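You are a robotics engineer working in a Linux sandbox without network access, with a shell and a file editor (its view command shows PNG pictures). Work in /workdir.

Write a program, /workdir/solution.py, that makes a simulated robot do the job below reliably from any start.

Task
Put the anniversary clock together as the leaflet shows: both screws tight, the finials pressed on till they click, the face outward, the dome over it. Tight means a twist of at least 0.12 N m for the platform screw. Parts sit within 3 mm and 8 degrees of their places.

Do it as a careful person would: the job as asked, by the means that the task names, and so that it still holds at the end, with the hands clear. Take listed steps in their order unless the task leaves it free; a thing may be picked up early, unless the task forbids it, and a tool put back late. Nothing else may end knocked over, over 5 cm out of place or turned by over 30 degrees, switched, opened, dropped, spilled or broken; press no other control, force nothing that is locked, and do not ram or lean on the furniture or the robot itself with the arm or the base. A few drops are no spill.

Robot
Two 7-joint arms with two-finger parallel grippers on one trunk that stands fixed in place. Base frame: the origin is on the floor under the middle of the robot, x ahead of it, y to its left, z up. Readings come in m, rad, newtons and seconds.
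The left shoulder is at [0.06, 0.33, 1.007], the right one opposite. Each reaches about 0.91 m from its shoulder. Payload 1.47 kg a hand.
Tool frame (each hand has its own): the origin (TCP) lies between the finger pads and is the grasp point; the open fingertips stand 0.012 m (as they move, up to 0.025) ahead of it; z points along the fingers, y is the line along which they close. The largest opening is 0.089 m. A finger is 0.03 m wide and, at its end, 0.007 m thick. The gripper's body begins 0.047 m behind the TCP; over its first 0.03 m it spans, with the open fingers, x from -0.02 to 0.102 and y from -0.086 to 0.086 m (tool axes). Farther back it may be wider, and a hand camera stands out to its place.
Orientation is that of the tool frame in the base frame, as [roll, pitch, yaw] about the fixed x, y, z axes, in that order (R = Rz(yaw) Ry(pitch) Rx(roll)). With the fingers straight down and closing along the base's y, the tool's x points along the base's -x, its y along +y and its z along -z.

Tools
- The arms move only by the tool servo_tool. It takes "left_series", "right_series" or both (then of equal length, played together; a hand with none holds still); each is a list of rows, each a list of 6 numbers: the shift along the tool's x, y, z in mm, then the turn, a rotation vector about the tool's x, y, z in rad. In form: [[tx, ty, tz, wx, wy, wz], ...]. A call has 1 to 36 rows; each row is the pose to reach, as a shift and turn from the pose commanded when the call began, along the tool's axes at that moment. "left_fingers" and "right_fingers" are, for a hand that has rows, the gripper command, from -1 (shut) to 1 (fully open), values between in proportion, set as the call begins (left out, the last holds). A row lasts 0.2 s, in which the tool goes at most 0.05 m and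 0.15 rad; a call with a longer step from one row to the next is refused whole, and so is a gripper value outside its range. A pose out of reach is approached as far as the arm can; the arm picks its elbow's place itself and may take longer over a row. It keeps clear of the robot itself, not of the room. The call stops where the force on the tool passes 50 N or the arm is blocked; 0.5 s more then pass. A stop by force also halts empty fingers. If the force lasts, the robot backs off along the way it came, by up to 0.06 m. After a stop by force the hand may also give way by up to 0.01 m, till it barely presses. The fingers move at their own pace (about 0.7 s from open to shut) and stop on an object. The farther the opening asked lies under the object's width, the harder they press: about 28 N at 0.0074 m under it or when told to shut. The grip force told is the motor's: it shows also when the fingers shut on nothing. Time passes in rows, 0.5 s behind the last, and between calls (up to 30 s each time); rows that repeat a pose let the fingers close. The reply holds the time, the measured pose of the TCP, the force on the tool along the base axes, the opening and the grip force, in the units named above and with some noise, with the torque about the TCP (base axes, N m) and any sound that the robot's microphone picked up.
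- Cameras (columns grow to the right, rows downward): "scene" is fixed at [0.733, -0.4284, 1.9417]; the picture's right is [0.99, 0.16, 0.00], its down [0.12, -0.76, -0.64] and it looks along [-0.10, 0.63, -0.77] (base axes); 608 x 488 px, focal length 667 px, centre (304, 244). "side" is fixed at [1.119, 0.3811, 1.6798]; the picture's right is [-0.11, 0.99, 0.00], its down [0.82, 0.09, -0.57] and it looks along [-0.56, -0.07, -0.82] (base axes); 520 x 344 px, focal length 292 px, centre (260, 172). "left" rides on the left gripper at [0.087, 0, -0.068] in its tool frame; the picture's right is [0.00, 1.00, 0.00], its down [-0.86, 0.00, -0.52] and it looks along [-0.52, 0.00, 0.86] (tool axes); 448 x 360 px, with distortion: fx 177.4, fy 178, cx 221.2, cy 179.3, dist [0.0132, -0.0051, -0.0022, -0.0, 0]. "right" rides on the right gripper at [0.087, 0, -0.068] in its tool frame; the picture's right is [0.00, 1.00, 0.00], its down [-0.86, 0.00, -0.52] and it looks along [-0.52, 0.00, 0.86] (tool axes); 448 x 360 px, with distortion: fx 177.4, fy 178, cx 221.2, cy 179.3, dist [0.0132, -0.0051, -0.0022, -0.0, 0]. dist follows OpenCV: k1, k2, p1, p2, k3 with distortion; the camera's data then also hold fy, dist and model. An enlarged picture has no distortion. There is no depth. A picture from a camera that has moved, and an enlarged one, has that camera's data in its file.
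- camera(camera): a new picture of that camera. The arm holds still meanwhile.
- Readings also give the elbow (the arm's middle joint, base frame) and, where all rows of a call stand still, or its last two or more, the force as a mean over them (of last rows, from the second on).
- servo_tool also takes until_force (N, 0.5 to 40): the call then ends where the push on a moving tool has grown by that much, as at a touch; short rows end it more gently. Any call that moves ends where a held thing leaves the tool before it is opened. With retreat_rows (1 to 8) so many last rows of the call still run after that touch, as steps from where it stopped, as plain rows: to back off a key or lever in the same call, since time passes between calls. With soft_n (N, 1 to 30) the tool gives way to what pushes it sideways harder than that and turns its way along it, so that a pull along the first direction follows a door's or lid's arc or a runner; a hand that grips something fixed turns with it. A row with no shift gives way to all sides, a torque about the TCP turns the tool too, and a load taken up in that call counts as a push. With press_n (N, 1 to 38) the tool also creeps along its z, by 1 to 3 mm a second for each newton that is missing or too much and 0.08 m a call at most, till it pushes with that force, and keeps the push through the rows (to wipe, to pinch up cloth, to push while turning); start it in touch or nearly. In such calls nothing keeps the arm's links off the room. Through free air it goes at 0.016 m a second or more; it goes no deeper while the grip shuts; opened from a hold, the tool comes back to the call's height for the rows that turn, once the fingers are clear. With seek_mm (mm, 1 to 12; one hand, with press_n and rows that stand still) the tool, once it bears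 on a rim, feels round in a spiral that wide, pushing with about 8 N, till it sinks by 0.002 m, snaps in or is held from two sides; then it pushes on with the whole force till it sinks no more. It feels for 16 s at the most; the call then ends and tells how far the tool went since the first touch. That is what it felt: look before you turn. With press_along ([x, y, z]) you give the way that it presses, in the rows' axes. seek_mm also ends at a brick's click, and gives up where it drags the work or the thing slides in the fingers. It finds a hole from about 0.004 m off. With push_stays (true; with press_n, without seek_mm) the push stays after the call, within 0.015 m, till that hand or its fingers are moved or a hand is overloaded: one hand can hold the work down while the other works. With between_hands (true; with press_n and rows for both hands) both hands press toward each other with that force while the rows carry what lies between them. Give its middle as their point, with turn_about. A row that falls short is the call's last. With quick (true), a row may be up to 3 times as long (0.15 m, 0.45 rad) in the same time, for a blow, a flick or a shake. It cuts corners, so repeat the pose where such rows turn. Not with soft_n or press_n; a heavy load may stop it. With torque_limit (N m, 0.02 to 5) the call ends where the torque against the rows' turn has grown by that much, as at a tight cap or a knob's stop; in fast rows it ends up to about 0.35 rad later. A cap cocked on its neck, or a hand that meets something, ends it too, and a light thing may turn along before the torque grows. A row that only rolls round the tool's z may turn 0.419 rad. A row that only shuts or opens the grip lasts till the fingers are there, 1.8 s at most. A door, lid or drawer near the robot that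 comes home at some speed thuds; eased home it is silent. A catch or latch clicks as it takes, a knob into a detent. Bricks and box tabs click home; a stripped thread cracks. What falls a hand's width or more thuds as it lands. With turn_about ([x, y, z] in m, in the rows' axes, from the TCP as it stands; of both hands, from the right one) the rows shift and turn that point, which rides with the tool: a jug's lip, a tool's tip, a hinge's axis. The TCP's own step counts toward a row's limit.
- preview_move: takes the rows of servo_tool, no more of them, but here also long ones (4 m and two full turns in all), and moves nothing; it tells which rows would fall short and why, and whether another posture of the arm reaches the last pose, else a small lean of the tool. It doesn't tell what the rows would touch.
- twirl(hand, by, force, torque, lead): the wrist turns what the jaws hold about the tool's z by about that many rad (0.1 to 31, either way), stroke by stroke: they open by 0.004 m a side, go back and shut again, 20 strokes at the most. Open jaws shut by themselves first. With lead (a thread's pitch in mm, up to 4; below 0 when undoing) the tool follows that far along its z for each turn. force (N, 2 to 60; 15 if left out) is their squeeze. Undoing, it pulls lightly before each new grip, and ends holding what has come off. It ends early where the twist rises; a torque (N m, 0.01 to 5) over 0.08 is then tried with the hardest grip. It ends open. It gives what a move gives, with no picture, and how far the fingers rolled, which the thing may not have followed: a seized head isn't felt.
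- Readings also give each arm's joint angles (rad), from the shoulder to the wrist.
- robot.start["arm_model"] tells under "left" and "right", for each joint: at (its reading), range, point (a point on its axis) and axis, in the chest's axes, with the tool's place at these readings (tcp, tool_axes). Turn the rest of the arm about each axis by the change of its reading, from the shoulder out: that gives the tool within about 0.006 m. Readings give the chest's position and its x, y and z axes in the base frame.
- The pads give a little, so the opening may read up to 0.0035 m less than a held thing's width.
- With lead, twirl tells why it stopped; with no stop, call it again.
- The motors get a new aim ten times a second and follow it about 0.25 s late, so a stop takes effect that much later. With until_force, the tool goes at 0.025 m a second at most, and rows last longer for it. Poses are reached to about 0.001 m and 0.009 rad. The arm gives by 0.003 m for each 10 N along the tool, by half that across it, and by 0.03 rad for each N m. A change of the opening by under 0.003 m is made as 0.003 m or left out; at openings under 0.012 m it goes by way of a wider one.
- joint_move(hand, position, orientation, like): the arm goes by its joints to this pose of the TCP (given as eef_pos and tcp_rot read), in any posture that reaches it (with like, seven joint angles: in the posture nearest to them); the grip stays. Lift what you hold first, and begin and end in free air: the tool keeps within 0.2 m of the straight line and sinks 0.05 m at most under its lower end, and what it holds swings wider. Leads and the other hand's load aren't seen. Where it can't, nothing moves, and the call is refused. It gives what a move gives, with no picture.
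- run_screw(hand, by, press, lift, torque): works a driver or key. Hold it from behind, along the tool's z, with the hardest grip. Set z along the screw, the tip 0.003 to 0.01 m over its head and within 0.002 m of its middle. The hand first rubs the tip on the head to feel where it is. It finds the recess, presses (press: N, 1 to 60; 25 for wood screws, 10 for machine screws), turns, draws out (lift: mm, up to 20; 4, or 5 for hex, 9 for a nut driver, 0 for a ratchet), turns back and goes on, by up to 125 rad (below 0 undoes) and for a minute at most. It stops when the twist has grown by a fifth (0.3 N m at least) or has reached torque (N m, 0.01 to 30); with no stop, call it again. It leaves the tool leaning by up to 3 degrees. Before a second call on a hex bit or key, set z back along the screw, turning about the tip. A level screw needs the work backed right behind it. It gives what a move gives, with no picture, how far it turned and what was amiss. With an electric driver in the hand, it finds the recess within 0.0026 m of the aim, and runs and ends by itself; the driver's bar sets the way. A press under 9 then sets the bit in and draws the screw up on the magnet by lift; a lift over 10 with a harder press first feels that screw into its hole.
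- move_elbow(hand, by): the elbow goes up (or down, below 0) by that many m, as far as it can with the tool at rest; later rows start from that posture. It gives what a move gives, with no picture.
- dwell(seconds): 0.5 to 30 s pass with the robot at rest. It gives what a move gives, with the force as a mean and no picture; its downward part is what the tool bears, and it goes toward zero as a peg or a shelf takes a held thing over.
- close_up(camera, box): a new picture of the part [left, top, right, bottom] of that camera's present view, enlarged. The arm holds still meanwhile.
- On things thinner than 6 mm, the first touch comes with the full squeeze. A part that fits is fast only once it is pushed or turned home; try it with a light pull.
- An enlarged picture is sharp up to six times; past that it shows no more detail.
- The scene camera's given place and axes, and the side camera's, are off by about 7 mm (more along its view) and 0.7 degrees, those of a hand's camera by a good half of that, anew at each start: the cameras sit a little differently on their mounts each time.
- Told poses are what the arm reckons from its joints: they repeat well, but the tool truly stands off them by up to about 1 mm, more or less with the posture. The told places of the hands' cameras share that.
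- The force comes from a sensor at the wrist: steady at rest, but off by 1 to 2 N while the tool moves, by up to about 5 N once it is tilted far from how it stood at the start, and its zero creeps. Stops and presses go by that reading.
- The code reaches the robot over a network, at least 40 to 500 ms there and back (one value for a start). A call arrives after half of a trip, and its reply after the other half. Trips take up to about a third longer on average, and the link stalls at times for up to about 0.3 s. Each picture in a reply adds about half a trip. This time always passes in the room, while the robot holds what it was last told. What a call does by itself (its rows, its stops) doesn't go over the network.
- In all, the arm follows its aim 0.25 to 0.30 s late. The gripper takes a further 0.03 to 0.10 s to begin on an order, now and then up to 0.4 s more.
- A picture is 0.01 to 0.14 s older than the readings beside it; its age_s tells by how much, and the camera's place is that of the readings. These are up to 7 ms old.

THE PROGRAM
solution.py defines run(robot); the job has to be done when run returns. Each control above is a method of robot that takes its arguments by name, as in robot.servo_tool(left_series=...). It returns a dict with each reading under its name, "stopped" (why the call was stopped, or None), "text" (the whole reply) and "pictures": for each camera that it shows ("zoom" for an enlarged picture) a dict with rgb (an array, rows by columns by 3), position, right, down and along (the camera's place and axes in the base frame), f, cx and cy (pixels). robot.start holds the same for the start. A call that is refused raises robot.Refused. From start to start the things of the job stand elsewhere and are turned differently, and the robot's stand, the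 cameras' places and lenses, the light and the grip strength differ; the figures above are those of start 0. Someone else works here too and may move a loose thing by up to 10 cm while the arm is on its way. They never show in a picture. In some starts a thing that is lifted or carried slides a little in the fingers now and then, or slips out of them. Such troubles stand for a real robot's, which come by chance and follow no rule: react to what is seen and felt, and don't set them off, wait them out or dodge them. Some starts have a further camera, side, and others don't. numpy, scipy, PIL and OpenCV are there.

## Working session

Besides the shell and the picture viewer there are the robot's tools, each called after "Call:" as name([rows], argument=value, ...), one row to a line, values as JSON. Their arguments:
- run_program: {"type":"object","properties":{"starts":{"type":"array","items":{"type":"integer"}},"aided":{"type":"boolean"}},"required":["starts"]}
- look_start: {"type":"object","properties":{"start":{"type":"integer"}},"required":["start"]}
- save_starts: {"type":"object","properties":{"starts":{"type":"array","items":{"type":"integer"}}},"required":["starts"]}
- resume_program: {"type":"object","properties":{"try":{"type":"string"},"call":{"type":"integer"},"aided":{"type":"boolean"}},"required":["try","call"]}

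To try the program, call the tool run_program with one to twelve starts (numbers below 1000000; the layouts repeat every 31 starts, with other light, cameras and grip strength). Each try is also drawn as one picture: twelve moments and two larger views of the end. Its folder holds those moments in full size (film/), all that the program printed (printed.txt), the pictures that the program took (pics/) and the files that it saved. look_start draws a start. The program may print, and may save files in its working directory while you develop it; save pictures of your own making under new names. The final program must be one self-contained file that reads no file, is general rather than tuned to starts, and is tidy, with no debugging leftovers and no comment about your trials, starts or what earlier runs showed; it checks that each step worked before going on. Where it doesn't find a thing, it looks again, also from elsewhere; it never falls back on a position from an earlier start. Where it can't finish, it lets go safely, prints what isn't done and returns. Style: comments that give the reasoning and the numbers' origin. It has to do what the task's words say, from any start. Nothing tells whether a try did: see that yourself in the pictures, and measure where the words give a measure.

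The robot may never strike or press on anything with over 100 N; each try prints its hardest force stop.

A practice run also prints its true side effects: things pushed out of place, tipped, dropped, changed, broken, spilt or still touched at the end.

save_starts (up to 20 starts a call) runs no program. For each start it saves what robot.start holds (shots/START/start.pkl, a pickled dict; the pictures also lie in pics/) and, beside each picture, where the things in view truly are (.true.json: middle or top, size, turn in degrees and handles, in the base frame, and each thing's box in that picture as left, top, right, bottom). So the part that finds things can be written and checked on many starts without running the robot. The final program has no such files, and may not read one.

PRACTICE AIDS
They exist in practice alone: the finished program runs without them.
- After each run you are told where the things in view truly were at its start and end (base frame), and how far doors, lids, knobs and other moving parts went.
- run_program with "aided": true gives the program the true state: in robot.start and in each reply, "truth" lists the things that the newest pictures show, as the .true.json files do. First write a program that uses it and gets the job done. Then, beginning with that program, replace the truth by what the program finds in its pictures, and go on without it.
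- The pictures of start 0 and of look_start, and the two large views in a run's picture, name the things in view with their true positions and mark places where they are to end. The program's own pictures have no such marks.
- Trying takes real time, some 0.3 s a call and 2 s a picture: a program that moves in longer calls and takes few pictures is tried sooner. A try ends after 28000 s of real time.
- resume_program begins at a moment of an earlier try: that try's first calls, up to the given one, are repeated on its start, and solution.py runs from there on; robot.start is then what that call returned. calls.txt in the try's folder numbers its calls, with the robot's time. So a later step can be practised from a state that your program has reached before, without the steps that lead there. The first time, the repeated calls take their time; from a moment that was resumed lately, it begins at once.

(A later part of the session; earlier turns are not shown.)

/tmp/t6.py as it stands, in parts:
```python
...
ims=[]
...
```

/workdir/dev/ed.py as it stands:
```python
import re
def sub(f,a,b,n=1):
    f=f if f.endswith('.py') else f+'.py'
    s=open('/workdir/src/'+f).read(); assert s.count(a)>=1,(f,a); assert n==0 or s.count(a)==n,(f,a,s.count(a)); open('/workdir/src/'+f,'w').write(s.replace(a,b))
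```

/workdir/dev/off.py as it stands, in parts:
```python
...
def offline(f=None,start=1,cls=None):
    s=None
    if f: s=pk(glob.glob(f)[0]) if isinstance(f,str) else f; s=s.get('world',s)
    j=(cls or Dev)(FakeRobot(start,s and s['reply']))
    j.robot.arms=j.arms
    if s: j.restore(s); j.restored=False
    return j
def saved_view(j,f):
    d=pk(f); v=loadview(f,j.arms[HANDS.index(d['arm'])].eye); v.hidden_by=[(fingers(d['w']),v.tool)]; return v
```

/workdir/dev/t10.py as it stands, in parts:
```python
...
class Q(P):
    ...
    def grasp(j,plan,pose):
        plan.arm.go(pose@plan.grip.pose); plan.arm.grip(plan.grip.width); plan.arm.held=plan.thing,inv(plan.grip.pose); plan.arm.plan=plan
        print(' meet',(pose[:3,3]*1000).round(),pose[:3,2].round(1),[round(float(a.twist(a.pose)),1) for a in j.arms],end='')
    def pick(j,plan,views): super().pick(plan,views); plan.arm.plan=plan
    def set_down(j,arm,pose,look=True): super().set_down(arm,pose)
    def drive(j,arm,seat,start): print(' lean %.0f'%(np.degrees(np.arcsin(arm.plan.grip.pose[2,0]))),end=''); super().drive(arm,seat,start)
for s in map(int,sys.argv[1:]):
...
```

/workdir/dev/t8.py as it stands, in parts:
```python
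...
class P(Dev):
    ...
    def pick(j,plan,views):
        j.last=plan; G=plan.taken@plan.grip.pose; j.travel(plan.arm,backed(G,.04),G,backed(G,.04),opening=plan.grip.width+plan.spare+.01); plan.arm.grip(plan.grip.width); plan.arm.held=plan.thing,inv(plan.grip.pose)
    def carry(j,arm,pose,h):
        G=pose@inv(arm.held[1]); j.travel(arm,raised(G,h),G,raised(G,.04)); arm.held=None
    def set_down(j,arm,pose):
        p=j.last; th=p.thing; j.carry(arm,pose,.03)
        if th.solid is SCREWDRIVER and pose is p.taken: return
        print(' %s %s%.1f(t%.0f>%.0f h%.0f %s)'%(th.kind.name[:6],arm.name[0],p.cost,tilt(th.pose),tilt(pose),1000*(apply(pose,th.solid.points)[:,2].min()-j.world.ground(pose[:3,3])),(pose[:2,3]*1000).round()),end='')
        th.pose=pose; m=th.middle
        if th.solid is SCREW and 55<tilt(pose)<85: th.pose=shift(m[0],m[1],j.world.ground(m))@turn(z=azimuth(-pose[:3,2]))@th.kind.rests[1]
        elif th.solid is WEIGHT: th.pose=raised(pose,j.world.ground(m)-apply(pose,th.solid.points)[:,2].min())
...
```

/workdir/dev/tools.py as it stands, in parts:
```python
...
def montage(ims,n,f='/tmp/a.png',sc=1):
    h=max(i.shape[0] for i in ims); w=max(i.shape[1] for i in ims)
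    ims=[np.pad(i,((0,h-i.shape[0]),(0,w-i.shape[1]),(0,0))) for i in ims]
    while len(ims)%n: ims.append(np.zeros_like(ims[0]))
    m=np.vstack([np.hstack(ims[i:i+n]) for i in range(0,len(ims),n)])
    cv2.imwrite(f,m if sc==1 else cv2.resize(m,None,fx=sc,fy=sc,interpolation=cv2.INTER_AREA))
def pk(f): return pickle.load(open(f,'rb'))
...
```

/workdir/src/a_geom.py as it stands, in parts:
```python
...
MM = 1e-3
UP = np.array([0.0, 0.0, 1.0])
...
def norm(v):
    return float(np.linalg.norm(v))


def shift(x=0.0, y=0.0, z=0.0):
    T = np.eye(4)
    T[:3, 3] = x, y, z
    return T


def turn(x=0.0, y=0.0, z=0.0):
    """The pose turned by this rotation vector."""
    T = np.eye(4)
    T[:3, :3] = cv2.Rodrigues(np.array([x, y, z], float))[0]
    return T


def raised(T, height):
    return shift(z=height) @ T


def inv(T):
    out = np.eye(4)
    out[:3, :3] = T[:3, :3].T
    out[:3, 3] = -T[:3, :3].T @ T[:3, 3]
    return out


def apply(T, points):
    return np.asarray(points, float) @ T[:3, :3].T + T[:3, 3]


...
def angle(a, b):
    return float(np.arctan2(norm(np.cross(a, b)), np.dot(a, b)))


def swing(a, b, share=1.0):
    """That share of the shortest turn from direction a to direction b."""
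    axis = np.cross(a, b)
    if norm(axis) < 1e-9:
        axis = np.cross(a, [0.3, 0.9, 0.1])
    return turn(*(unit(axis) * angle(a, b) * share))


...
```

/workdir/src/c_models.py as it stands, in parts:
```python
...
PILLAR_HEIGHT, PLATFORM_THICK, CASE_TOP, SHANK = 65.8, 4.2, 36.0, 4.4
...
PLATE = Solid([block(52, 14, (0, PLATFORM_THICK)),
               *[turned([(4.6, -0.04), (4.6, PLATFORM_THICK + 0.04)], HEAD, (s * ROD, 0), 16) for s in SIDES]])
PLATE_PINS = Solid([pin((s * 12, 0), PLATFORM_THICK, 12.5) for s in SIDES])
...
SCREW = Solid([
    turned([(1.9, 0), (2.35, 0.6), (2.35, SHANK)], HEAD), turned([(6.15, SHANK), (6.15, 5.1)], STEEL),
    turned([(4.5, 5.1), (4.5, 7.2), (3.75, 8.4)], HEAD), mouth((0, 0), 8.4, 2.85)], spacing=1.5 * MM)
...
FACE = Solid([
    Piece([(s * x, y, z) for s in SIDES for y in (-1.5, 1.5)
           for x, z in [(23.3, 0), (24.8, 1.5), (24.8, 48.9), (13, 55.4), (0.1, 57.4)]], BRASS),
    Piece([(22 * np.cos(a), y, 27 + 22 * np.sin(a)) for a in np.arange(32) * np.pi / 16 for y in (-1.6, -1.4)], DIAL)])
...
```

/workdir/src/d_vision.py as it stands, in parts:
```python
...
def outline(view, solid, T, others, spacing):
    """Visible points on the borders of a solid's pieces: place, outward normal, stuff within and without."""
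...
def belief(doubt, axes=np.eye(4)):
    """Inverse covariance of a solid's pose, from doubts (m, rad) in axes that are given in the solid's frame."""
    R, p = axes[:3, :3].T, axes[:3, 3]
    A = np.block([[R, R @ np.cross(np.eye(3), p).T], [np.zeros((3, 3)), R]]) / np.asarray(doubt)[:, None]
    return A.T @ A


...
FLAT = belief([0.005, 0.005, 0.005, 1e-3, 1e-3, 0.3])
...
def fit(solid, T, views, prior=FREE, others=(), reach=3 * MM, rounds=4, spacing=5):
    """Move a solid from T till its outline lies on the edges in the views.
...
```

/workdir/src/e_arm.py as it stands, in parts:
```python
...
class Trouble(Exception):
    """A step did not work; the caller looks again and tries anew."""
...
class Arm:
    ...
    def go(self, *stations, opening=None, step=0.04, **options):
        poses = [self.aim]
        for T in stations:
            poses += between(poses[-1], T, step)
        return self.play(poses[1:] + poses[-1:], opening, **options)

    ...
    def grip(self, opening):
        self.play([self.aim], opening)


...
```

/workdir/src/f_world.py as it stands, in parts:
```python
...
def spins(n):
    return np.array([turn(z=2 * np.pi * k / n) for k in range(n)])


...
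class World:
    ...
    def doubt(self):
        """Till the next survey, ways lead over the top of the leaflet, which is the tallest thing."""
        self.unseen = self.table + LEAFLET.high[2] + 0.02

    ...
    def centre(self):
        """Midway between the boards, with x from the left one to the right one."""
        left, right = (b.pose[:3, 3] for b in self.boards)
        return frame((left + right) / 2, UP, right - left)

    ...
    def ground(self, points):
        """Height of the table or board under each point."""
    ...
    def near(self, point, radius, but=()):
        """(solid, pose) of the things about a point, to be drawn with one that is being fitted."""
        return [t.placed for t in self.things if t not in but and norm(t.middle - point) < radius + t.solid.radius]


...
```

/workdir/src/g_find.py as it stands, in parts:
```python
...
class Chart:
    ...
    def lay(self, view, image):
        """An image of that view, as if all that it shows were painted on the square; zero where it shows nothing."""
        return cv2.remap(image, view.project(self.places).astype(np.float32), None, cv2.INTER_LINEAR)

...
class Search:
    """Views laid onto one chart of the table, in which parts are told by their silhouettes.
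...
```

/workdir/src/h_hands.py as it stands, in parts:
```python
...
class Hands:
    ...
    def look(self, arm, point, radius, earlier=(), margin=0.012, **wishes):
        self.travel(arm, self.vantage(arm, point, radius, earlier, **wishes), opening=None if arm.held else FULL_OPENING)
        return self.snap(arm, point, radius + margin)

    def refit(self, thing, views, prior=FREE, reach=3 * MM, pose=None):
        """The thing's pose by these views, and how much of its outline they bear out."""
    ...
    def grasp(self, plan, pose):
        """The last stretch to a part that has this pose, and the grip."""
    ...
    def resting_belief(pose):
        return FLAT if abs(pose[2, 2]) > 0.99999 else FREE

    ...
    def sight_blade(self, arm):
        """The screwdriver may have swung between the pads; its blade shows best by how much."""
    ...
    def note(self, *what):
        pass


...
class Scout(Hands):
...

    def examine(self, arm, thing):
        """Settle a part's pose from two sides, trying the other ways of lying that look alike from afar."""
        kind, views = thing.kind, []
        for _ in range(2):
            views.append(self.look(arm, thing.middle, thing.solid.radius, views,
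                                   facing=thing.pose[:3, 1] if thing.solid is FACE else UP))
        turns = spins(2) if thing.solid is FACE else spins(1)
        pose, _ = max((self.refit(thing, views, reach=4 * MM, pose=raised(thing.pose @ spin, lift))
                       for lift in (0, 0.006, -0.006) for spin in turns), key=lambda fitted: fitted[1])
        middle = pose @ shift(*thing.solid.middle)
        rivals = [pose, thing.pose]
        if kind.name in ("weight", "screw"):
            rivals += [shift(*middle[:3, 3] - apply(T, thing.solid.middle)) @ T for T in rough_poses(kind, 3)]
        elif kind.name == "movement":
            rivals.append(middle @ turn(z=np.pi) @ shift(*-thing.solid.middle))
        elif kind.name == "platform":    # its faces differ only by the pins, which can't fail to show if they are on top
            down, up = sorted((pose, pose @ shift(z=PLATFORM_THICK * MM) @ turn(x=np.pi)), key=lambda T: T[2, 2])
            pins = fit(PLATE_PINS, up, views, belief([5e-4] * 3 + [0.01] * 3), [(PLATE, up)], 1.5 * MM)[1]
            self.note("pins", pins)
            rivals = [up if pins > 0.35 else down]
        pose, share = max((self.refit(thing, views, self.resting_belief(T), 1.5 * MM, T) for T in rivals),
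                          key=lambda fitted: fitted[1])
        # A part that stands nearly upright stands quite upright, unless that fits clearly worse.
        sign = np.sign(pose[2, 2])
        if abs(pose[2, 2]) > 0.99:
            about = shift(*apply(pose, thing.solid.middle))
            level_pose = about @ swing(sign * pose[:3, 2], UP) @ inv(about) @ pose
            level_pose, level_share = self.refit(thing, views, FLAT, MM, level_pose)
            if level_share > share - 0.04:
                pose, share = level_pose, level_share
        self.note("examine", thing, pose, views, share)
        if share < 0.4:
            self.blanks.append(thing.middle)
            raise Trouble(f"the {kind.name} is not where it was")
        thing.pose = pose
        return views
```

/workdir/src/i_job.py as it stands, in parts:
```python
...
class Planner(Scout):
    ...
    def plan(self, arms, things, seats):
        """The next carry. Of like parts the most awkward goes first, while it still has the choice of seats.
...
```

```bash
cd /workdir; export OMP_NUM_THREADS=1 OPENBLAS_NUM_THREADS=1; (python dev/t8.py 1 0 5 13 > /tmp/t8.log 2>&1 &); ls runs/049_start16/*examine*screw*.pkl runs/049_start4/*examine*screw*.pkl; grep -h "examine screw" runs/049_*/log.txt; cat dev/tools.py; grep -n "SCREW\b\|SCREW =" -A3 src/c_models.py | head -30
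```

```text
runs/049_start16/n0434_examine_screw0.pkl
runs/049_start16/n0434_examine_screw1.pkl
runs/049_start16/n0460_examine_screw0.pkl
runs/049_start16/n0460_examine_screw1.pkl
runs/049_start16/n0507_examine_screw0.pkl
runs/049_start16/n0507_examine_screw1.pkl
runs/049_start16/n0619_examine_screw0.pkl
runs/049_start16/n0619_examine_screw1.pkl
runs/049_start16/n0733_examine_screw0.pkl
runs/049_start16/n0733_examine_screw1.pkl
runs/049_start16/n0761_examine_screw0.pkl
runs/049_start16/n0761_examine_screw1.pkl
runs/049_start16/n0803_examine_screwdriver0.pkl
runs/049_start16/n0803_examine_screwdriver1.pkl
runs/049_start16/n0943_examine_screwdriver0.pkl
runs/049_start16/n0943_examine_screwdriver1.pkl
runs/049_start16/n1082_examine_screwdriver0.pkl
runs/049_start16/n1082_examine_screwdriver1.pkl
runs/049_start16/n1227_examine_screwdriver0.pkl
runs/049_start16/n1227_examine_screwdriver1.pkl
runs/049_start16/n1365_examine_screwdriver0.pkl
runs/049_start16/n1365_examine_screwdriver1.pkl
runs/049_start16/n1504_examine_screwdriver0.pkl
runs/049_start16/n1504_examine_screwdriver1.pkl
runs/049_start4/n0434_examine_screw0.pkl
runs/049_start4/n0434_examine_screw1.pkl
runs/049_start4/n0460_examine_screw0.pkl
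runs/049_start4/n0460_examine_screw1.pkl
runs/049_start4/n0575_examine_screw0.pkl
runs/049_start4/n0575_examine_screw1.pkl
runs/049_start4/n0605_examine_screw0.pkl
runs/049_start4/n0605_examine_screw1.pkl
runs/049_start4/n0649_examine_screw0.pkl
runs/049_start4/n0649_examine_screw1.pkl
runs/049_start4/n0694_examine_screwdriver0.pkl
runs/049_start4/n0694_examine_screwdriver1.pkl
runs/049_start4/n0837_examine_screwdriver0.pkl
runs/049_start4/n0837_examine_screwdriver1.pkl
runs/049_start4/n0963_examine_screwdriver0.pkl
runs/049_start4/n0963_examine_screwdriver1.pkl
runs/049_start4/n1099_examine_screwdriver0.pkl
runs/049_start4/n1099_examine_screwdriver1.pkl
runs/049_start4/n1231_examine_screwdriver0.pkl
runs/049_start4/n1231_examine_screwdriver1.pkl
runs/049_start4/n1358_examine_screwdriver0.pkl
runs/049_start4/n1358_examine_screwdriver1.pkl
runs/049_start4/n1486_examine_screwdriver0.pkl
runs/049_start4/n1486_examine_screwdriver1.pkl
#434 t=499 examine screw [648.4 -93.9 752.5] tilt 0.0 0.7343
#460 t=534 examine screw [635.9 359.5 752.4] tilt 0.0 0.7957
#507 t=695 examine screw [ 571.2 -360.2  743.9] tilt 46.8 0.5357
#619 t=783 examine screw [ 571.3 -359.8  743.7] tilt 49.5 0.5455
#733 t=879 examine screw [ 572.2 -361.2  744.7] tilt 1.3 0.6761
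#761 t=916 examine screw [565.8 -39.4 744. ] tilt 0.0 0.8128
#803 t=1114 examine screwdriver [ 589.9 -159.   760.4] tilt 81.9 0.6575
#943 t=1240 examine screwdriver [ 590.2 -158.   760.6] tilt 82.3 0.6575
#1082 t=1381 examine screwdriver [ 590.  -158.1  760.6] tilt 81.9 0.6438
#1227 t=1503 examine screwdriver [ 589.9 -155.5  760.5] tilt 81.8 0.6655
#1365 t=1629 examine screwdriver [ 590.1 -154.8  760.6] tilt 81.8 0.6473
#1504 t=1746 examine screwdriver [ 589.9 -152.3  760.4] tilt 81.8 0.6541
#434 t=524 examine screw [ 671.3 -246.9  753. ] tilt 0.0 0.819
#460 t=560 examine screw [590.4  25.  738.9] tilt 40.6 0.5877
#575 t=661 examine screw [591.6  27.2 744.2] tilt 46.1 0.8912
#605 t=701 examine screw [598.5  -2.3 752.5] tilt 0.0 0.9083
#649 t=857 examine screw [542.5  71.  744.1] tilt 0.0 0.9206
#694 t=1029 examine screwdriver [554.7 -53.4 761. ] tilt 82.7 0.6355
#837 t=1166 examine screwdriver [554.9 -53.3 760.3] tilt 82.4 0.7092
#963 t=1301 examine screwdriver [555.2 -52.5 760.2] tilt 82.6 0.6958
#1099 t=1436 examine screwdriver [555.8 -52.4 760.4] tilt 82.1 0.7148
#1231 t=1569 examine screwdriver [555.9 -51.5 760.2] tilt 81.9 0.7207
#1358 t=1693 examine screwdriver [556.1 -47.2 760.5] tilt 82.1 0.6897
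#1486 t=1825 examine screwdriver [556.6 -45.6 760.8] tilt 82.1 0.6701
import glob,pickle,sys,os,time
def load(names=None):
    for f in sorted(glob.glob('/workdir/src/*.py')):
        if names is None or os.path.basename(f)[0] in names: exec(compile(open(f).read(),f,'exec'),globals())
def overlay(view,items,sc=1,others=()):
    im=cv2.resize(view.rgb[:,:,::-1].copy(),None,fx=sc,fy=sc,interpolation=cv2.INTER_CUBIC)
    for solid,T in items:
        pl,n,wi,wo=outline(view,solid,T,others,3)
        for p,w in zip(view.project(apply(T,pl)),wi):
            cv2.circle(im,(int(round(((p[0]+.5)*sc-.5)*16)),int(round(((p[1]+.5)*sc-.5)*16))),8,[(255,0,255),(0,0,255),(0,255,0),(0,255,255),(0,0,255),(255,255,255)][w%6],-1,cv2.LINE_AA,4)
    return im
def montage(ims,n,f='/tmp/a.png',sc=1):
    h=max(i.shape[0] for i in ims); w=max(i.shape[1] for i in ims)
    ims=[np.pad(i,((0,h-i.shape[0]),(0,w-i.shape[1]),(0,0))) for i in ims]
    while len(ims)%n: ims.append(np.zeros_like(ims[0]))
    m=np.vstack([np.hstack(ims[i:i+n]) for i in range(0,len(ims),n)])
    cv2.imwrite(f,m if sc==1 else cv2.resize(m,None,fx=sc,fy=sc,interpolation=cv2.INTER_AREA))
def pk(f): return pickle.load(open(f,'rb'))
def joint(models,params,groups,eyes,free,iters=6,reach0=12,fixed_eyes=False,verbose=True):
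    """groups: list of [modelname, T, views, doubt, others]; fits poses, eye offsets and the free geometry params together."""
    guess=[g[1] for g in groups]; p0=dict(params)
    for it in range(iters):
        reach=int(max(3,reach0*0.6**it)); ng=len(groups); N=6*ng+6*len(eyes)+len(free)
        H=np.zeros((N,N)); gv=np.zeros(N); res=[]
        base={n:models[n](params) for n in {g[0] for g in groups}}
        pert={n:[models[n]({**params,k:params[k]+0.1}) for k in free] for n in base}
        for gi,(name,T,views,doubt,others) in enumerate(groups):
            s=slice(6*gi,6*gi+6); H[s,s]+=np.diag(1/doubt**2); gv[s]-=to_row(inv(guess[gi])@T)/doubt**2
            for v in views:
                b=outline(v,base[name],T,others,4)
                if len(b[0])<4: continue
                off,w,J,Jc=edge_equations(v,T,b,reach)
                A=np.zeros((len(off),N)); A[:,s]=J
                if not fixed_eyes: e=eyes.index(v.eye); A[:,6*ng+6*e:6*ng+6*e+6]=Jc
                C=inv(v.pose)@T
                own=np.argmin([np.abs(p.distance(b[0]))+(p.stuff!=b[2])*1. for p in base[name].pieces],0)
                sup=lambda S:np.array([(v.pixels(apply(C,p.points))@b[1].T).max(0) for p in S.pieces])[own,np.arange(len(own))]
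                s0=sup(base[name])
                for k in range(len(free)): A[:,N-len(free)+k]=(sup(pert[name][k])-s0)/0.1
                res.append(off[w>.3]); w=w/(1+(off/(0.3*reach))**2)/(0.5*reach)
                H+=A.T@(A*w[:,None]); gv+=A.T@(w*off)
        for e,eye in enumerate(eyes):
            s=slice(6*ng+6*e,6*ng+6*e+6); d=np.array([.004]*3+[.007]*3); H[s,s]+=np.diag(1/d**2)
            if not fixed_eyes: gv[s]-=to_row(eye.offset)/d**2
        for k,n in enumerate(free): i=N-len(free)+k; H[i,i]+=1; gv[i]-=params[n]-p0[n]
        x=np.linalg.solve(H,gv); sd=np.sqrt(np.diag(np.linalg.inv(H)))
        for gi,g in enumerate(groups): g[1]=g[1]@from_row(x[6*gi:6*gi+6])
        for e,eye in enumerate(eyes): eye.offset=eye.offset@from_row(x[6*ng+6*e:6*ng+6*e+6])
        for k,n in enumerate(free): params[n]+=x[N-len(free)+k]
        r=np.concatenate(res)
    if verbose:
        print('median |res| px %.2f'%np.median(np.abs(r)),'n',len(r))
        if not fixed_eyes:
            for e,eye in enumerate(eyes): print(' eye',(to_row(eye.offset)*1000).round(2),'sd',(sd[6*ng+6*e:6*ng+6*e+6]*1000).round(2))
        print(' ',', '.join('%s=%.2f(%.2f)'%(n,params[n],sd[N-len(free)+k]) for k,n in enumerate(free)))
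def hough(views,T,rs,zs,arc=1.3):
    A=np.zeros((len(zs),len(rs)))
    for v in views:
        g=cv2.GaussianBlur(np.log(v.rgb.astype(np.float32)+20),(0,0),.8); m=np.sqrt((cv2.Sobel(g,-1,1,0)**2+cv2.Sobel(g,-1,0,1)**2).sum(2)); m=np.minimum(m,.8)
        a=azimuth(apply(inv(T),v.pose[:3,3]))+np.linspace(-arc,arc,40)
        R,Z,Aa=np.meshgrid(rs,zs,a); P=np.stack([R*np.cos(Aa),R*np.sin(Aa),Z],-1)*MM
        uv=v.project(apply(T,P)).astype(np.float32).reshape(len(zs),-1,2)
        A+=cv2.remap(m,uv,None,cv2.INTER_LINEAR).reshape(R.shape).mean(2)
    A=(A-A.min())/(A.max()-A.min()); im=cv2.applyColorMap((A[::-1]*255).astype(np.uint8),cv2.COLORMAP_INFERNO)
    pk_=np.argwhere((A==ndimage.maximum_filter(A,7))&(A>.45)); print([(round(float(rs[j]),1),round(float(zs[i]),1),round(float(A[i,j]),2)) for i,j in pk_])
    return im
def loadview(f,eye=None):
    d=pk(f); e=eye or Eye(); 
    if eye is None: e.offset=d['off']
    T=d['told']; return View(dict(rgb=d['rgb'],f=d['f'],cx=d['c'][0],cy=d['c'][1],position=T[:3,3],along=T[:3,2],right=T[:3,0]),e)
def facing(v,T,xs,ys,ppm=8):
    """rectify on the plane through T's z axis that faces the camera; columns = z (mm), rows = across"""
    F=frame(T[:3,3],T[:3,2],np.cross(T[:3,2],v.pose[:3,3]-T[:3,3]))
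    Z,X=np.meshgrid(np.arange(xs[0],xs[1],1/ppm),np.arange(ys[0],ys[1],1/ppm))
    uv=v.project(apply(F,np.stack([X,0*X,Z],-1)*MM)).astype(np.float32); im=cv2.remap(v.rgb[:,:,::-1].copy(),uv,None,cv2.INTER_CUBIC)
    for z in range(int(np.ceil(xs[0]/10))*10,xs[1],10):
        for x in range(int(np.ceil(ys[0]/5))*5,ys[1],5): cv2.circle(im,(int((z-xs[0])*ppm),int((x-ys[0])*ppm)),1,(0,0,255),-1)
        cv2.putText(im,str(z),(int((z-xs[0])*ppm),12),0,.4,(0,0,255))
    return im
import json
def truth(s):
    out=[]
    for f in sorted(glob.glob('/workdir/shots/%d/pics/*.true.json'%s)):
        t=json.load(open(f)); t=t['things'] if isinstance(t,dict) else t
        out+=[x for x in t if not any(x['name']==y['name'] and x['centre']==y['centre'] for y in out)]
    return out
37:SCREW = Solid([
38-    turned([(1.9, 0), (2.35, 0.6), (2.35, SHANK)], HEAD), turned([(6.15, SHANK), (6.15, 5.1)], STEEL),
39-    turned([(4.5, 5.1), (4.5, 7.2), (3.75, 8.4)], HEAD), mouth((0, 0), 8.4, 2.85)], spacing=1.5 * MM)
40-
```

```bash
cd /workdir; export OMP_NUM_THREADS=1 OPENBLAS_NUM_THREADS=1; cat > /tmp/e.py <<'E'
exec(open('/workdir/dev/ed.py').read())
old=open('/workdir/src/h_hands.py').read()
a=old.index('    def examine(self, arm, thing):')
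new='''    def examine(self, arm, thing):
        """Settle a part's pose from two sides, and from a third if those leave doubt."""
        views = []
        for enough in (None, 0.62, 0.4):
            views.append(self.look(arm, thing.middle, thing.solid.radius, views,
                                   facing=thing.pose[:3, 1] if thing.solid is FACE else UP))
            if enough:
                pose, share = self.likeliest_pose(thing, views)
                self.note("examine", thing, pose, views, share)
                if share > enough or share > 0.4 and thing.solid.radius > 0.02:
                    thing.pose = pose
                    return views
        self.blanks.append(thing.middle)
        raise Trouble(f"the {thing.kind.name} is not where it was")

    def likeliest_pose(self, thing, views):
        """Try the other ways of lying too, which look alike from afar."""
        def merit(fitted):
            points = apply(fitted[0], thing.solid.points)
            sunk = self.world.ground(points.mean(0) + [(x, y, 0) for x in (-0.006, 0.006) for y in (-0.006, 0.006)]).min()
            return fitted[1] - 100 * max(sunk - 1.5 * MM - points[:, 2].min(), 0)

        kind, turns = thing.kind, spins(2) if thing.solid is FACE else spins(1)
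        pose, _ = max((self.refit(thing, views, reach=4 * MM, pose=raised(thing.pose @ spin, lift))
                       for lift in (0, 0.006, -0.006) for spin in turns), key=merit)
        middle = pose @ shift(*thing.solid.middle)
        rivals = [pose, thing.pose]
        if kind.name in ("weight", "screw"):
            rivals += [shift(*middle[:3, 3] - apply(T, thing.solid.middle)) @ T for T in rough_poses(kind, 3)]
            rivals += [self.refit(thing, views, self.resting_belief(T), 4 * MM, shift(*place[:2], self.world.ground(place)) @ T)[0]
                       for T in rough_poses(kind, 3) for place in (thing.middle, middle[:3, 3])]
        elif kind.name == "movement":
            rivals.append(middle @ turn(z=np.pi) @ shift(*-thing.solid.middle))
        elif kind.name == "platform":    # its faces differ only by the pins, which can't fail to show if they are on top
            down, up = sorted((pose, pose @ shift(z=PLATFORM_THICK * MM) @ turn(x=np.pi)), key=lambda T: T[2, 2])
            pins = fit(PLATE_PINS, up, views, belief([5e-4] * 3 + [0.01] * 3), [(PLATE, up)], 1.5 * MM)[1]
            self.note("pins", pins)
            rivals = [up if pins > 0.35 else down]
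        pose, share = max((self.refit(thing, views, self.resting_belief(T), 1.5 * MM, T) for T in rivals), key=merit)
        # A part that stands nearly upright stands quite upright, unless that fits clearly worse.
        if abs(pose[2, 2]) > 0.99:
            about = shift(*apply(pose, thing.solid.middle))
            level_pose = about @ swing(np.sign(pose[2, 2]) * pose[:3, 2], UP) @ inv(about) @ pose
            level_pose, level_share = self.refit(thing, views, FLAT, MM, level_pose)
            if level_share > share - 0.04:
                pose, share = level_pose, level_share
        return pose, merit((pose, share))


'''
open('/workdir/src/h_hands.py','w').write(old[:a]+new)
E
python /tmp/e.py; cat > dev/t11.py <<'E'
import warnings; warnings.simplefilter('ignore')
exec(open('/workdir/dev/off.py').read()); VERBOSE=0
for f in sorted(sum((glob.glob(p) for p in sys.argv[1:]),[])):
    d=pk(f); s=int(f.split('start')[1].split('/')[0]); j=offline(f,s)
    vs=[saved_view(j,g) for g in sorted(glob.glob(f[:-5]+'?.pkl'))]
    th=min(j.world.parts,key=lambda p:norm(p.pose-d['T0'])); t0=time.time()
    T,sh=j.likeliest_pose(th,vs); m=lambda T:(apply(T,th.solid.middle)*1000).round(1); tl=lambda T:np.degrees(angle(T[:3,2],UP))
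    print(f[-45:],'survey',m(d['T0']),'t%.0f'%tl(d['T0']),'old',m(d['T']),'t%.0f'%tl(d['T']),'new',m(T),'t%.0f %.2f %.1fs'%(tl(T),sh,time.time()-t0),flush=True)
E
python dev/t11.py 'runs/049_*/*examine_screw0.pkl'; cat /tmp/t8.log
```

```text
runs/049_start16/n0434_examine_screw0.pkl survey [648.8 -93.8 751.8] t46 old [648.4 -93.9 752.5] t0 new [648.3 -93.9 752.5] t0 0.74 1.8s
runs/049_start16/n0460_examine_screw0.pkl survey [636.  359.9 753.5] t0 old [635.9 359.5 752.4] t0 new [635.9 359.5 752.4] t0 0.80 1.5s
runs/049_start16/n0507_examine_screw0.pkl survey [ 573.6 -358.6  743.9] t46 old [ 571.2 -360.2  743.9] t47 new [ 572.1 -361.4  745. ] t0 0.82 1.4s
runs/049_start16/n0619_examine_screw0.pkl survey [ 574.1 -358.7  744.1] t46 old [ 571.3 -359.8  743.7] t50 new [ 572.2 -361.3  744.7] t0 0.66 1.4s
runs/049_start16/n0733_examine_screw0.pkl survey [ 574.3 -359.6  744.3] t46 old [ 572.2 -361.2  744.7] t1 new [ 572.2 -361.1  745.8] t180 0.69 1.4s
runs/049_start16/n0761_examine_screw0.pkl survey [566.3 -40.1 745.2] t0 old [565.8 -39.4 744. ] t0 new [565.8 -39.4 744. ] t0 0.81 1.4s
runs/049_start4/n0434_examine_screw0.pkl survey [ 672.4 -245.3  751.8] t45 old [ 671.3 -246.9  753. ] t0 new [ 671.3 -246.9  753. ] t1 0.87 1.3s
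runs/049_start4/n0460_examine_screw0.pkl survey [588.6  26.  744. ] t47 old [590.4  25.  738.9] t41 new [589.7  27.5 743.1] t48 0.50 1.3s
runs/049_start4/n0575_examine_screw0.pkl survey [592.6  27.6 744. ] t47 old [591.6  27.2 744.2] t46 new [591.6  27.2 744.2] t46 0.89 1.4s
runs/049_start4/n0605_examine_screw0.pkl survey [597.4  -3.7 751.8] t46 old [598.5  -2.3 752.5] t0 new [598.5  -2.3 752.5] t0 0.91 1.5s
runs/049_start4/n0649_examine_screw0.pkl survey [542.3  69.6 744.4] t0 old [542.5  71.  744.1] t0 new [542.5  71.  744.1] t0 0.93 1.4s
```

```bash
cd /workdir; cat dev/mont.py; python dev/mont.py 4 0.7 runs/049_start16/n0733_examine_screw?.jpg runs/049_start4/n0460_examine_screw?.jpg runs/049_start16/n0507_examine_screw?.jpg runs/049_start16/n0434_examine_screw?.jpg; cat /tmp/t8.log
```

```text
import sys,cv2,numpy as np,glob
# usage: mont.py ncol scale files...
n=int(sys.argv[1]); sc=float(sys.argv[2]); fs=sys.argv[3:]
ims=[cv2.imread(f) for f in fs]; h,w=ims[0].shape[:2]; h=int(h*sc); w=int(w*sc)
out=[]
for f,i in zip(fs,ims):
    s=min(w/i.shape[1],h/i.shape[0]); j=cv2.resize(i,None,fx=s,fy=s,interpolation=cv2.INTER_AREA if s<1 else cv2.INTER_CUBIC)[:h,:w]
    c=np.zeros((h,w,3),np.uint8); c[:j.shape[0],:j.shape[1]]=j
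    cv2.putText(c,f.split('/')[-1][:-4],(3,12),0,0.42,(255,0,255),1); out.append(c)
while len(out)%n: out.append(np.zeros((h,w,3),np.uint8))
cv2.imwrite('/tmp/a.png',np.vstack([np.hstack(out[i:i+n]) for i in range(0,len(out),n)]))
```

View /tmp/a.png

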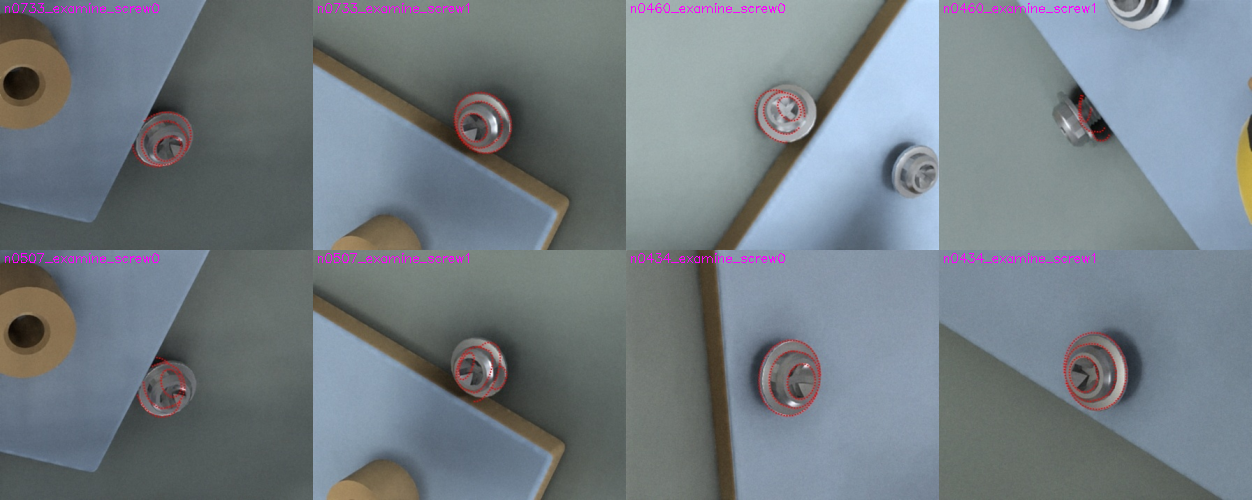

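```bash
cd /workdir; export OMP_NUM_THREADS=1 OPENBLAS_NUM_THREADS=1; ls runs/*/*examine_screw0.pkl | wc -l; ls runs/*/*examine_screw0.pkl | cut -d/ -f2 | uniq -c; ls runs/*/*examine_*0.pkl | wc -l;  cat > /tmp/x.py <<'E'
import warnings; warnings.simplefilter('ignore')
exec(open('/workdir/dev/off.py').read()); VERBOSE=0
for f in sorted(glob.glob('runs/*/*examine_screw0.pkl')):
    d=pk(f); s=int(f.split('start')[1].split('/')[0])
    try: j=offline(f,s)
    except Exception as e: continue
    vs=[saved_view(j,g) for g in sorted(glob.glob(f[:-5]+'?.pkl'))]
    th=min(j.world.parts,key=lambda p:norm(p.pose-d['T0'])); m=apply(d['T'],th.solid.middle); o=[]
    for T in rough_poses(th.kind,3):
        T=j.refit(th,vs,j.resting_belief(T),4*MM,shift(*m[:2],j.world.ground(m))@T)[0]; T,sh=j.refit(th,vs,j.resting_belief(T),1.5*MM,T)
        n=sum(len(outline(v,th.solid,T,j.world.near(m,.07,[th]),5)[0]) for v in vs)
        o.append((round(sh,2),n,round(np.degrees(angle(T[:3,2],UP))),round((T[2,3]-j.world.ground(m))*1000,1)))
    print(f[5:-20],o[0],max(o[1:-1]),o[-1])
E
python /tmp/x.py; cat /tmp/t8.log
```

```text
29
      1 030_start1
      1 031_start1
      3 039_start12
      1 039_start15
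      3 039_start2
      4 044_start1
      5 044_start16
      6 049_start16
      5 049_start4
253
039_start12/n039 (0.89, 208, 0, np.float64(-0.1)) (0.48, 194, 60, np.float64(1.3)) (0.78, 144, 180, np.float64(9.6))
039_start12/n043 (0.81, 245, 0, np.float64(0.7)) (0.74, 237, 6, np.float64(0.7)) (0.65, 172, 180, np.float64(10.2))
039_start12/n045 (0.87, 217, 0, np.float64(0.1)) (0.51, 205, 45, np.float64(0.7)) (0.73, 150, 180, np.float64(9.8))
039_start15/n041 (0.44, 236, 0, np.float64(-0.2)) (0.68, 226, 47, np.float64(2.4)) (0.4, 160, 180, np.float64(8.4))
039_start2/n045 (0.88, 260, 0, np.float64(0.3)) (0.5, 236, 38, np.float64(0.4)) (0.76, 182, 180, np.float64(9.8))
039_start2/n048 (0.51, 230, 0, np.float64(-0.4)) (0.45, 200, 69, np.float64(1.6)) (0.81, 162, 180, np.float64(9.1))
039_start2/n050 (0.42, 230, 0, np.float64(-0.7)) (0.41, 193, 69, np.float64(1.0)) (0.64, 162, 180, np.float64(9.0))
044_start1/n042 (0.88, 228, 0, np.float64(0.7)) (0.56, 206, 63, np.float64(2.3)) (0.79, 155, 180, np.float64(10.3))
044_start1/n053 (0.85, 216, 0, np.float64(0.2)) (0.48, 187, 28, np.float64(-0.2)) (0.67, 152, 180, np.float64(9.9))
044_start1/n065 (0.85, 208, 0, np.float64(0.9)) (0.5, 196, 43, np.float64(1.4)) (0.7, 146, 180, np.float64(10.6))
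044_start1/n084 (0.84, 206, 0, np.float64(0.5)) (0.56, 207, 32, np.float64(0.9)) (0.7, 145, 180, np.float64(10.2))
044_start16/n027 (0.76, 271, 0, np.float64(0.3)) (0.54, 273, 2, np.float64(-1.0)) (0.72, 184, 180, np.float64(10.0))
044_start16/n036 (0.87, 267, 0, np.float64(0.2)) (0.52, 225, 36, np.float64(-0.3)) (0.78, 183, 180, np.float64(9.9))
044_start16/n039 (0.76, 239, 0, np.float64(0.7)) (0.49, 235, 35, np.float64(1.2)) (0.69, 164, 180, np.float64(10.4))
044_start16/n050 (0.71, 212, 0, np.float64(0.7)) (0.72, 214, 1, np.float64(0.7)) (0.68, 146, 180, np.float64(10.2))
044_start16/n060 (0.27, 43, 0, np.float64(-1.2)) (0.57, 22, 56, np.float64(1.1)) (0.11, 26, 180, np.float64(8.8))
049_start16/n043 (0.73, 270, 0, np.float64(0.3)) (0.55, 222, 36, np.float64(-0.2)) (0.7, 183, 180, np.float64(9.9))
049_start16/n046 (0.8, 234, 0, np.float64(0.2)) (0.53, 224, 30, np.float64(0.2)) (0.76, 161, 180, np.float64(9.8))
049_start16/n050 (0.83, 209, 0, np.float64(0.8)) (0.8, 207, 2, np.float64(0.7)) (0.74, 139, 180, np.float64(10.3))
049_start16/n061 (0.67, 212, 0, np.float64(0.5)) (0.48, 196, 20, np.float64(1.0)) (0.68, 140, 180, np.float64(10.0))
049_start16/n073 (0.63, 215, 0, np.float64(0.6)) (0.55, 200, 24, np.float64(0.8)) (0.65, 142, 180, np.float64(10.0))
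049_start16/n076 (0.83, 236, 0, np.float64(-0.1)) (0.51, 207, 40, np.float64(0.3)) (0.75, 162, 180, np.float64(9.5))
049_start4/n043 (0.81, 221, 0, np.float64(0.9)) (0.46, 207, 41, np.float64(2.0)) (0.73, 147, 180, np.float64(10.5))
049_start4/n046 (0.31, 114, 0, np.float64(-2.6)) (0.45, 124, 44, np.float64(-2.6)) (0.47, 82, 180, np.float64(6.5))
049_start4/n057 (0.39, 178, 0, np.float64(0.2)) (0.73, 191, 45, np.float64(0.6)) (0.52, 105, 180, np.float64(6.4))
049_start4/n060 (0.9, 228, 0, np.float64(0.5)) (0.48, 208, 41, np.float64(0.8)) (0.79, 159, 180, np.float64(10.0))
049_start4/n064 (0.94, 215, 0, np.float64(0.1)) (0.51, 211, 47, np.float64(1.6)) (0.79, 150, 180, np.float64(9.8))
1: platfo l9.5(t13>0 h0 [604. 181.]) dome l3.0(t0>0 h0 [643. 601.])Traceback (most recent call last):
  File "/workdir/dev/t8.py", line 66, in <module>
    j=offline('/workdir/dev/states/%d.pkl'%s,s,P); with_truth_rest(j,s); t0=time.time(); print(s,end=':'); sim(j); print('  %.0fs'%(time.time()-t0),flush=True)
                                                                                                           ~~~^^^
  File "/workdir/dev/t8.py", line 48, in sim
    try: act()
         ~~~^^
  File "/workdir/src/i_job.py", line 483, in tighten
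    arm, loose = self.hand_over(plan.arm) if plan.passes_to else plan.arm, [seat for seat in self.screws if not seat.tight]
                 ~~~~~~~~~~~~~~^^^^^^^^^^
  File "/workdir/src/h_hands.py", line 195, in hand_over
    plan = giver.plan.passes_to
           ^^^^^^^^^^^^^^^^^^^^
AttributeError: 'NoneType' object has no attribute 'passes_to'
```

```bash
cd /workdir; export OMP_NUM_THREADS=1 OPENBLAS_NUM_THREADS=1; cat > /tmp/e.py <<'E'
exec(open('/workdir/dev/ed.py').read())
sub('h_hands','''            sunk = self.world.ground(points.mean(0) + [(x, y, 0) for x in (-0.006, 0.006) for y in (-0.006, 0.006)]).min()
            return fitted[1] - 100 * max(sunk - 1.5 * MM - points[:, 2].min(), 0)
''','''            ground = self.world.ground(points.mean(0) + [(x, y, 0) for x in (-0.006, 0.006) for y in (-0.006, 0.006)]).min()
            # A screw's plain underside is little more than the flange's rim, which fits an upright screw as well.
            plain = thing.solid is SCREW and fitted[0][2, 2] < -0.9
            return fitted[1] - 100 * max(ground - 1.5 * MM - points[:, 2].min(), 0) - 0.1 * plain
''')
s=open('/workdir/dev/t8.py').read()
s=s.replace("plan.arm.held=plan.thing,inv(plan.grip.pose)\n    def carry","plan.arm.held=plan.thing,inv(plan.grip.pose); plan.arm.plan=plan\n    def sight_blade(j,arm): pass\n    def grasp(j,plan,pose):\n        plan.arm.go(pose@plan.grip.pose); plan.arm.grip(plan.grip.width); plan.arm.held=plan.thing,inv(plan.grip.pose); plan.arm.plan=plan\n    def carry")
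s=s.replace("def set_down(j,arm,pose):","def set_down(j,arm,pose,look=True):")
open('/workdir/dev/t8.py','w').write(s)
E
python /tmp/e.py; (python dev/t8.py 1 0 5 13 > /tmp/t8.log 2>&1 &); python dev/t11.py 'runs/049_*/*examine_screw0.pkl' 'runs/039_*/*examine_screw0.pkl' | cut -c1-200; grep -n "survey" -A18 runs/049_start3/log.txt | head -60
```

```text
runs/039_start12/n0399_examine_screw0.pkl survey [568.6 -71.6 743.6] t0 old [568.3 -72.7 744.1] t0 new [568.3 -72.7 744.1] t0 0.91 1.6s
runs/039_start12/n0439_examine_screw0.pkl survey [667.5 -74.5 744.1] t1 old [667.2 -75.2 744.9] t0 new [667.2 -75.2 744.9] t0 0.80 1.7s
runs/039_start12/n0457_examine_screw0.pkl survey [560.1 -33.5 745. ] t0 old [559.8 -33.8 744.3] t0 new [559.8 -33.8 744.3] t0 0.87 1.5s
runs/039_start15/n0418_examine_screw0.pkl survey [ 536.  -293.6  744.5] t47 old [ 536.5 -292.3  745.3] t48 new [ 536.5 -292.3  745.3] t48 0.64 1.5s
runs/039_start2/n0455_examine_screw0.pkl survey [ 687.3 -110.1  751.7] t45 old [ 688.7 -109.9  752.1] t0 new [ 688.7 -109.9  752.1] t0 0.88 1.6s
runs/039_start2/n0488_examine_screw0.pkl survey [578.7 -91.  743.8] t179 old [578.6 -91.4 744.5] t180 new [578.6 -91.4 744.5] t180 0.71 1.9s
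runs/039_start2/n0504_examine_screw0.pkl survey [531.5 -12.9 744.6] t180 old [531.8 -13.2 744.5] t176 new [531.8 -13.2 744.5] t176 0.58 1.6s
runs/049_start16/n0434_examine_screw0.pkl survey [648.8 -93.8 751.8] t46 old [648.4 -93.9 752.5] t0 new [648.3 -93.9 752.5] t0 0.74 1.9s
runs/049_start16/n0460_examine_screw0.pkl survey [636.  359.9 753.5] t0 old [635.9 359.5 752.4] t0 new [635.9 359.5 752.4] t0 0.80 1.8s
runs/049_start16/n0507_examine_screw0.pkl survey [ 573.6 -358.6  743.9] t46 old [ 571.2 -360.2  743.9] t47 new [ 572.1 -361.4  745. ] t0 0.82 1.4s
runs/049_start16/n0619_examine_screw0.pkl survey [ 574.1 -358.7  744.1] t46 old [ 571.3 -359.8  743.7] t50 new [ 572.2 -361.3  744.7] t0 0.66 1.6s
runs/049_start16/n0733_examine_screw0.pkl survey [ 574.3 -359.6  744.3] t46 old [ 572.2 -361.2  744.7] t1 new [ 572.2 -361.2  744.7] t1 0.68 1.5s
runs/049_start16/n0761_examine_screw0.pkl survey [566.3 -40.1 745.2] t0 old [565.8 -39.4 744. ] t0 new [565.8 -39.4 744. ] t0 0.81 1.5s
runs/049_start4/n0434_examine_screw0.pkl survey [ 672.4 -245.3  751.8] t45 old [ 671.3 -246.9  753. ] t0 new [ 671.3 -246.9  753. ] t1 0.87 1.7s
runs/049_start4/n0460_examine_screw0.pkl survey [588.6  26.  744. ] t47 old [590.4  25.  738.9] t41 new [589.7  27.5 743.1] t48 0.50 1.5s
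runs/049_start4/n0575_examine_screw0.pkl survey [592.6  27.6 744. ] t47 old [591.6  27.2 744.2] t46 new [591.6  27.2 744.2] t46 0.89 1.6s
runs/049_start4/n0605_examine_screw0.pkl survey [597.4  -3.7 751.8] t46 old [598.5  -2.3 752.5] t0 new [598.5  -2.3 752.5] t0 0.91 1.7s
runs/049_start4/n0649_examine_screw0.pkl survey [542.3  69.6 744.4] t0 old [542.5  71.  744.1] t0 new [542.5  71.  744.1] t0 0.93 1.5s
11:#86 t=63 survey table 0.7397 
12-      base [603.  36. 788.] t0 
13-      dome [ 766. -178.  845.] t0 
14-      movement [ 732. -342.  770.] t2 
15-      screwdriver [ 590. -160.  760.] t82 
16-      pendulum [717. 317. 778.] t23 
17-      finial [ 757. -298.  754.] t91 
18-      finial [ 644. -246.  754.] t90 
19-      weight [621. 345. 756.] t3 
20-      weight [536. 378. 748.] t89 
21-      screw [577. -89. 752.] t46 
22-      screw [ 580. -313.  752.] t46 
23-      face [767. 316. 776.] t3
24-   #87 jm right dt 17.7 dq 0.98 dp 0.23 miss 0.03 0.6 [-0.  -0.2 -0.   1.9 -0.   1.4 -0. ]  
25-   #89 jm left dt 3.3 dq 2.02 dp 0.40 miss 0.03 0.9 [ 0.5  0.3  0.   2.7 -0.  -0.6 -0. ]  
26-   #93 jm left dt 3.3 dq 1.37 dp 0.12 miss 0.01 0.8 [ 0.9  0.5 -0.3  1.8 -0.6  0.7  0.4]  
27-   #97 jm left dt 1.6 dq 0.59 dp 0.04 miss 0.01 0.5 [ 0.5  0.4  0.   1.7  0.   0.9 -0. ]  
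28-   #98 jm left dt 1.6 dq 0.59 dp 0.04 miss 0.01 0.6 [ 0.   0.4  0.3  1.8  0.6  0.8 -0.4]  
29-#101 t=97 base turn bit [602.5  36.4 800.4] tilt 0.0 0.8328 [ 0.67  0.03 -0.    0.43 -1.95 -4.4 ]
--
121:#361 t=404 survey table 0.7399 
122-      base [603.  36. 788.] t0 
123-      dome [ 767. -178.  845.] t0 
124-      movement [ 732. -342.  770.] t2 
125-      screwdriver [ 590. -160.  761.] t83 
126-      platform [763. 475. 762.] t12 
127-      finial [ 644. -246.  754.] t90 
128-      weight [643. 511. 756.] t90 
129-      weight [628. 452. 756.] t1 
130-      pillar [660. 420. 781.] t0 
131-      finial [ 758. -298.  754.] t90 
132-      pillar [660. 481. 781.] t0 
133-      screw [576. -88. 751.] t47 
134-      screw [ 580. -315.  753.] t46 
135-      face [766. 316. 776.] t2
136-   #362 jm left dt 20.3 dq 0.84 dp 0.28 miss 0.00 0.9 [ 0.   0.5  0.3  1.8  0.6  0.7 -0.4]  
137-   #367 jm left dt 1.7 dq 0.58 dp 0.04 miss 0.02 0.6 [ 0.5  0.4  0.   1.7 -0.   0.9 -0. ]  
138-   #368 jm left dt 1.6 dq 0.58 dp 0.04 miss 0.01 0.7 [ 0.9  0.4 -0.3  1.8 -0.6  0.8  0.4]  
139-   #372 jm left dt 3.2 dq 1.37 dp 0.12 miss 0.03 0.3 [ 0.5  0.3  0.   2.7 -0.  -0.6 -0. ]  
--
159:#466 t=529 survey table 0.7399 
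160-      base [603.  36. 788.] t0 
161-      dome [ 766. -178.  845.] t0 
162-      movement [ 732. -343.  770.] t0 
163-      screwdriver [ 590. -160.  761.] t83 
164-      platform [763. 475. 763.] t12 
165-      face [766. 316. 776.] t1 
166-      pillar [660. 481. 780.] t0 
167-      finial [ 757. -298.  753.] t90 
168-      pillar [660. 421. 780.] t0 
169-      weight [629. 453. 756.] t1 
170-      finial [ 644. -246.  753.] t91 
171-      weight [607. 489. 756.] t2 
172-      screw [576. -88. 751.] t47 
173-      screw [ 579. -317.  752.] t46
174-   #467 jm left dt 23.3 dq 1.81 dp 0.33 miss 0.01 0.3 [ 0.5  0.3  0.   2.7 -0.  -0.6 -0. ]  
175-   #471 jm left dt 3.2 dq 1.37 dp 0.12 miss 0.01 0.3 [ 0.9  0.5 -0.3  1.8 -0.6  0.7  0.4]  
176-   #475 jm left dt 1.7 dq 0.58 dp 0.04 miss 0.01 0.6 [ 0.5  0.4 -0.   1.7  0.   0.9 -0. ]  
177-   #476 jm left dt 1.7 dq 0.59 dp 0.04 miss 0.01 0.7 [ 0.   0.4  0.3  1.8  0.6  0.8 -0.4]  
--
```

```bash
cd /workdir; export OMP_NUM_THREADS=1 OPENBLAS_NUM_THREADS=1; cat > /tmp/x.py <<'E'
import warnings; warnings.simplefilter('ignore')
exec(open('/workdir/dev/off.py').read()); VERBOSE=0
f='runs/049_start3/n0086_pan0.pkl'; j=offline(f,3); W=j.world
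vs=[saved_view(j,g) for g in sorted(glob.glob(f[:-5]+'?.pkl'))]
print((W.top*1000).round().tolist(), W.scenery[0].pose[:3,3])
c=Search(W,vs,W.centre[:3,3],0.7,4*MM); ims=[]
other=sum(c.open)==0
for view, red, weights in zip(c.views, c.red, c.open):
    light = c.chart.lay(view, view.smooth[..., 1]); a=(weights>0)&(red>0.015); b=(weights>0)&(light < 0.55 * np.median(light[weights > 0]))
    im=c.chart.lay(view,view.rgb[:,:,::-1].copy())*(weights>0)[...,None]; im[a]=(0,0,255); im[b]=(255,0,0); other|=a|b
    cv2.polylines(im,[((W.top-c.chart.corner)/c.chart.step).astype(np.int32)],True,(0,255,255)); ims.append(im.astype(np.uint8))
ims.append(np.repeat(other[...,None]*255,3,2).astype(np.uint8)); montage(ims,4)
E
python /tmp/x.py; cat /tmp/t8.log
```

```text
[[1100.0, -191.0], [856.0, 297.0], [848.0, 301.0], [512.0, 385.0], [508.0, 385.0], [500.0, 381.0], [496.0, 241.0], [496.0, -527.0], [504.0, -531.0], [520.0, -535.0], [556.0, -543.0], [632.0, -559.0], [668.0, -559.0], [856.0, -499.0], [880.0, -487.0], [904.0, -471.0], [920.0, -459.0], [940.0, -443.0], [1000.0, -383.0], [1016.0, -363.0], [1028.0, -347.0], [1044.0, -323.0], [1056.0, -303.0], [1084.0, -247.0], [1092.0, -227.0], [1100.0, -203.0]] [0.87 0.14 0.74]
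```

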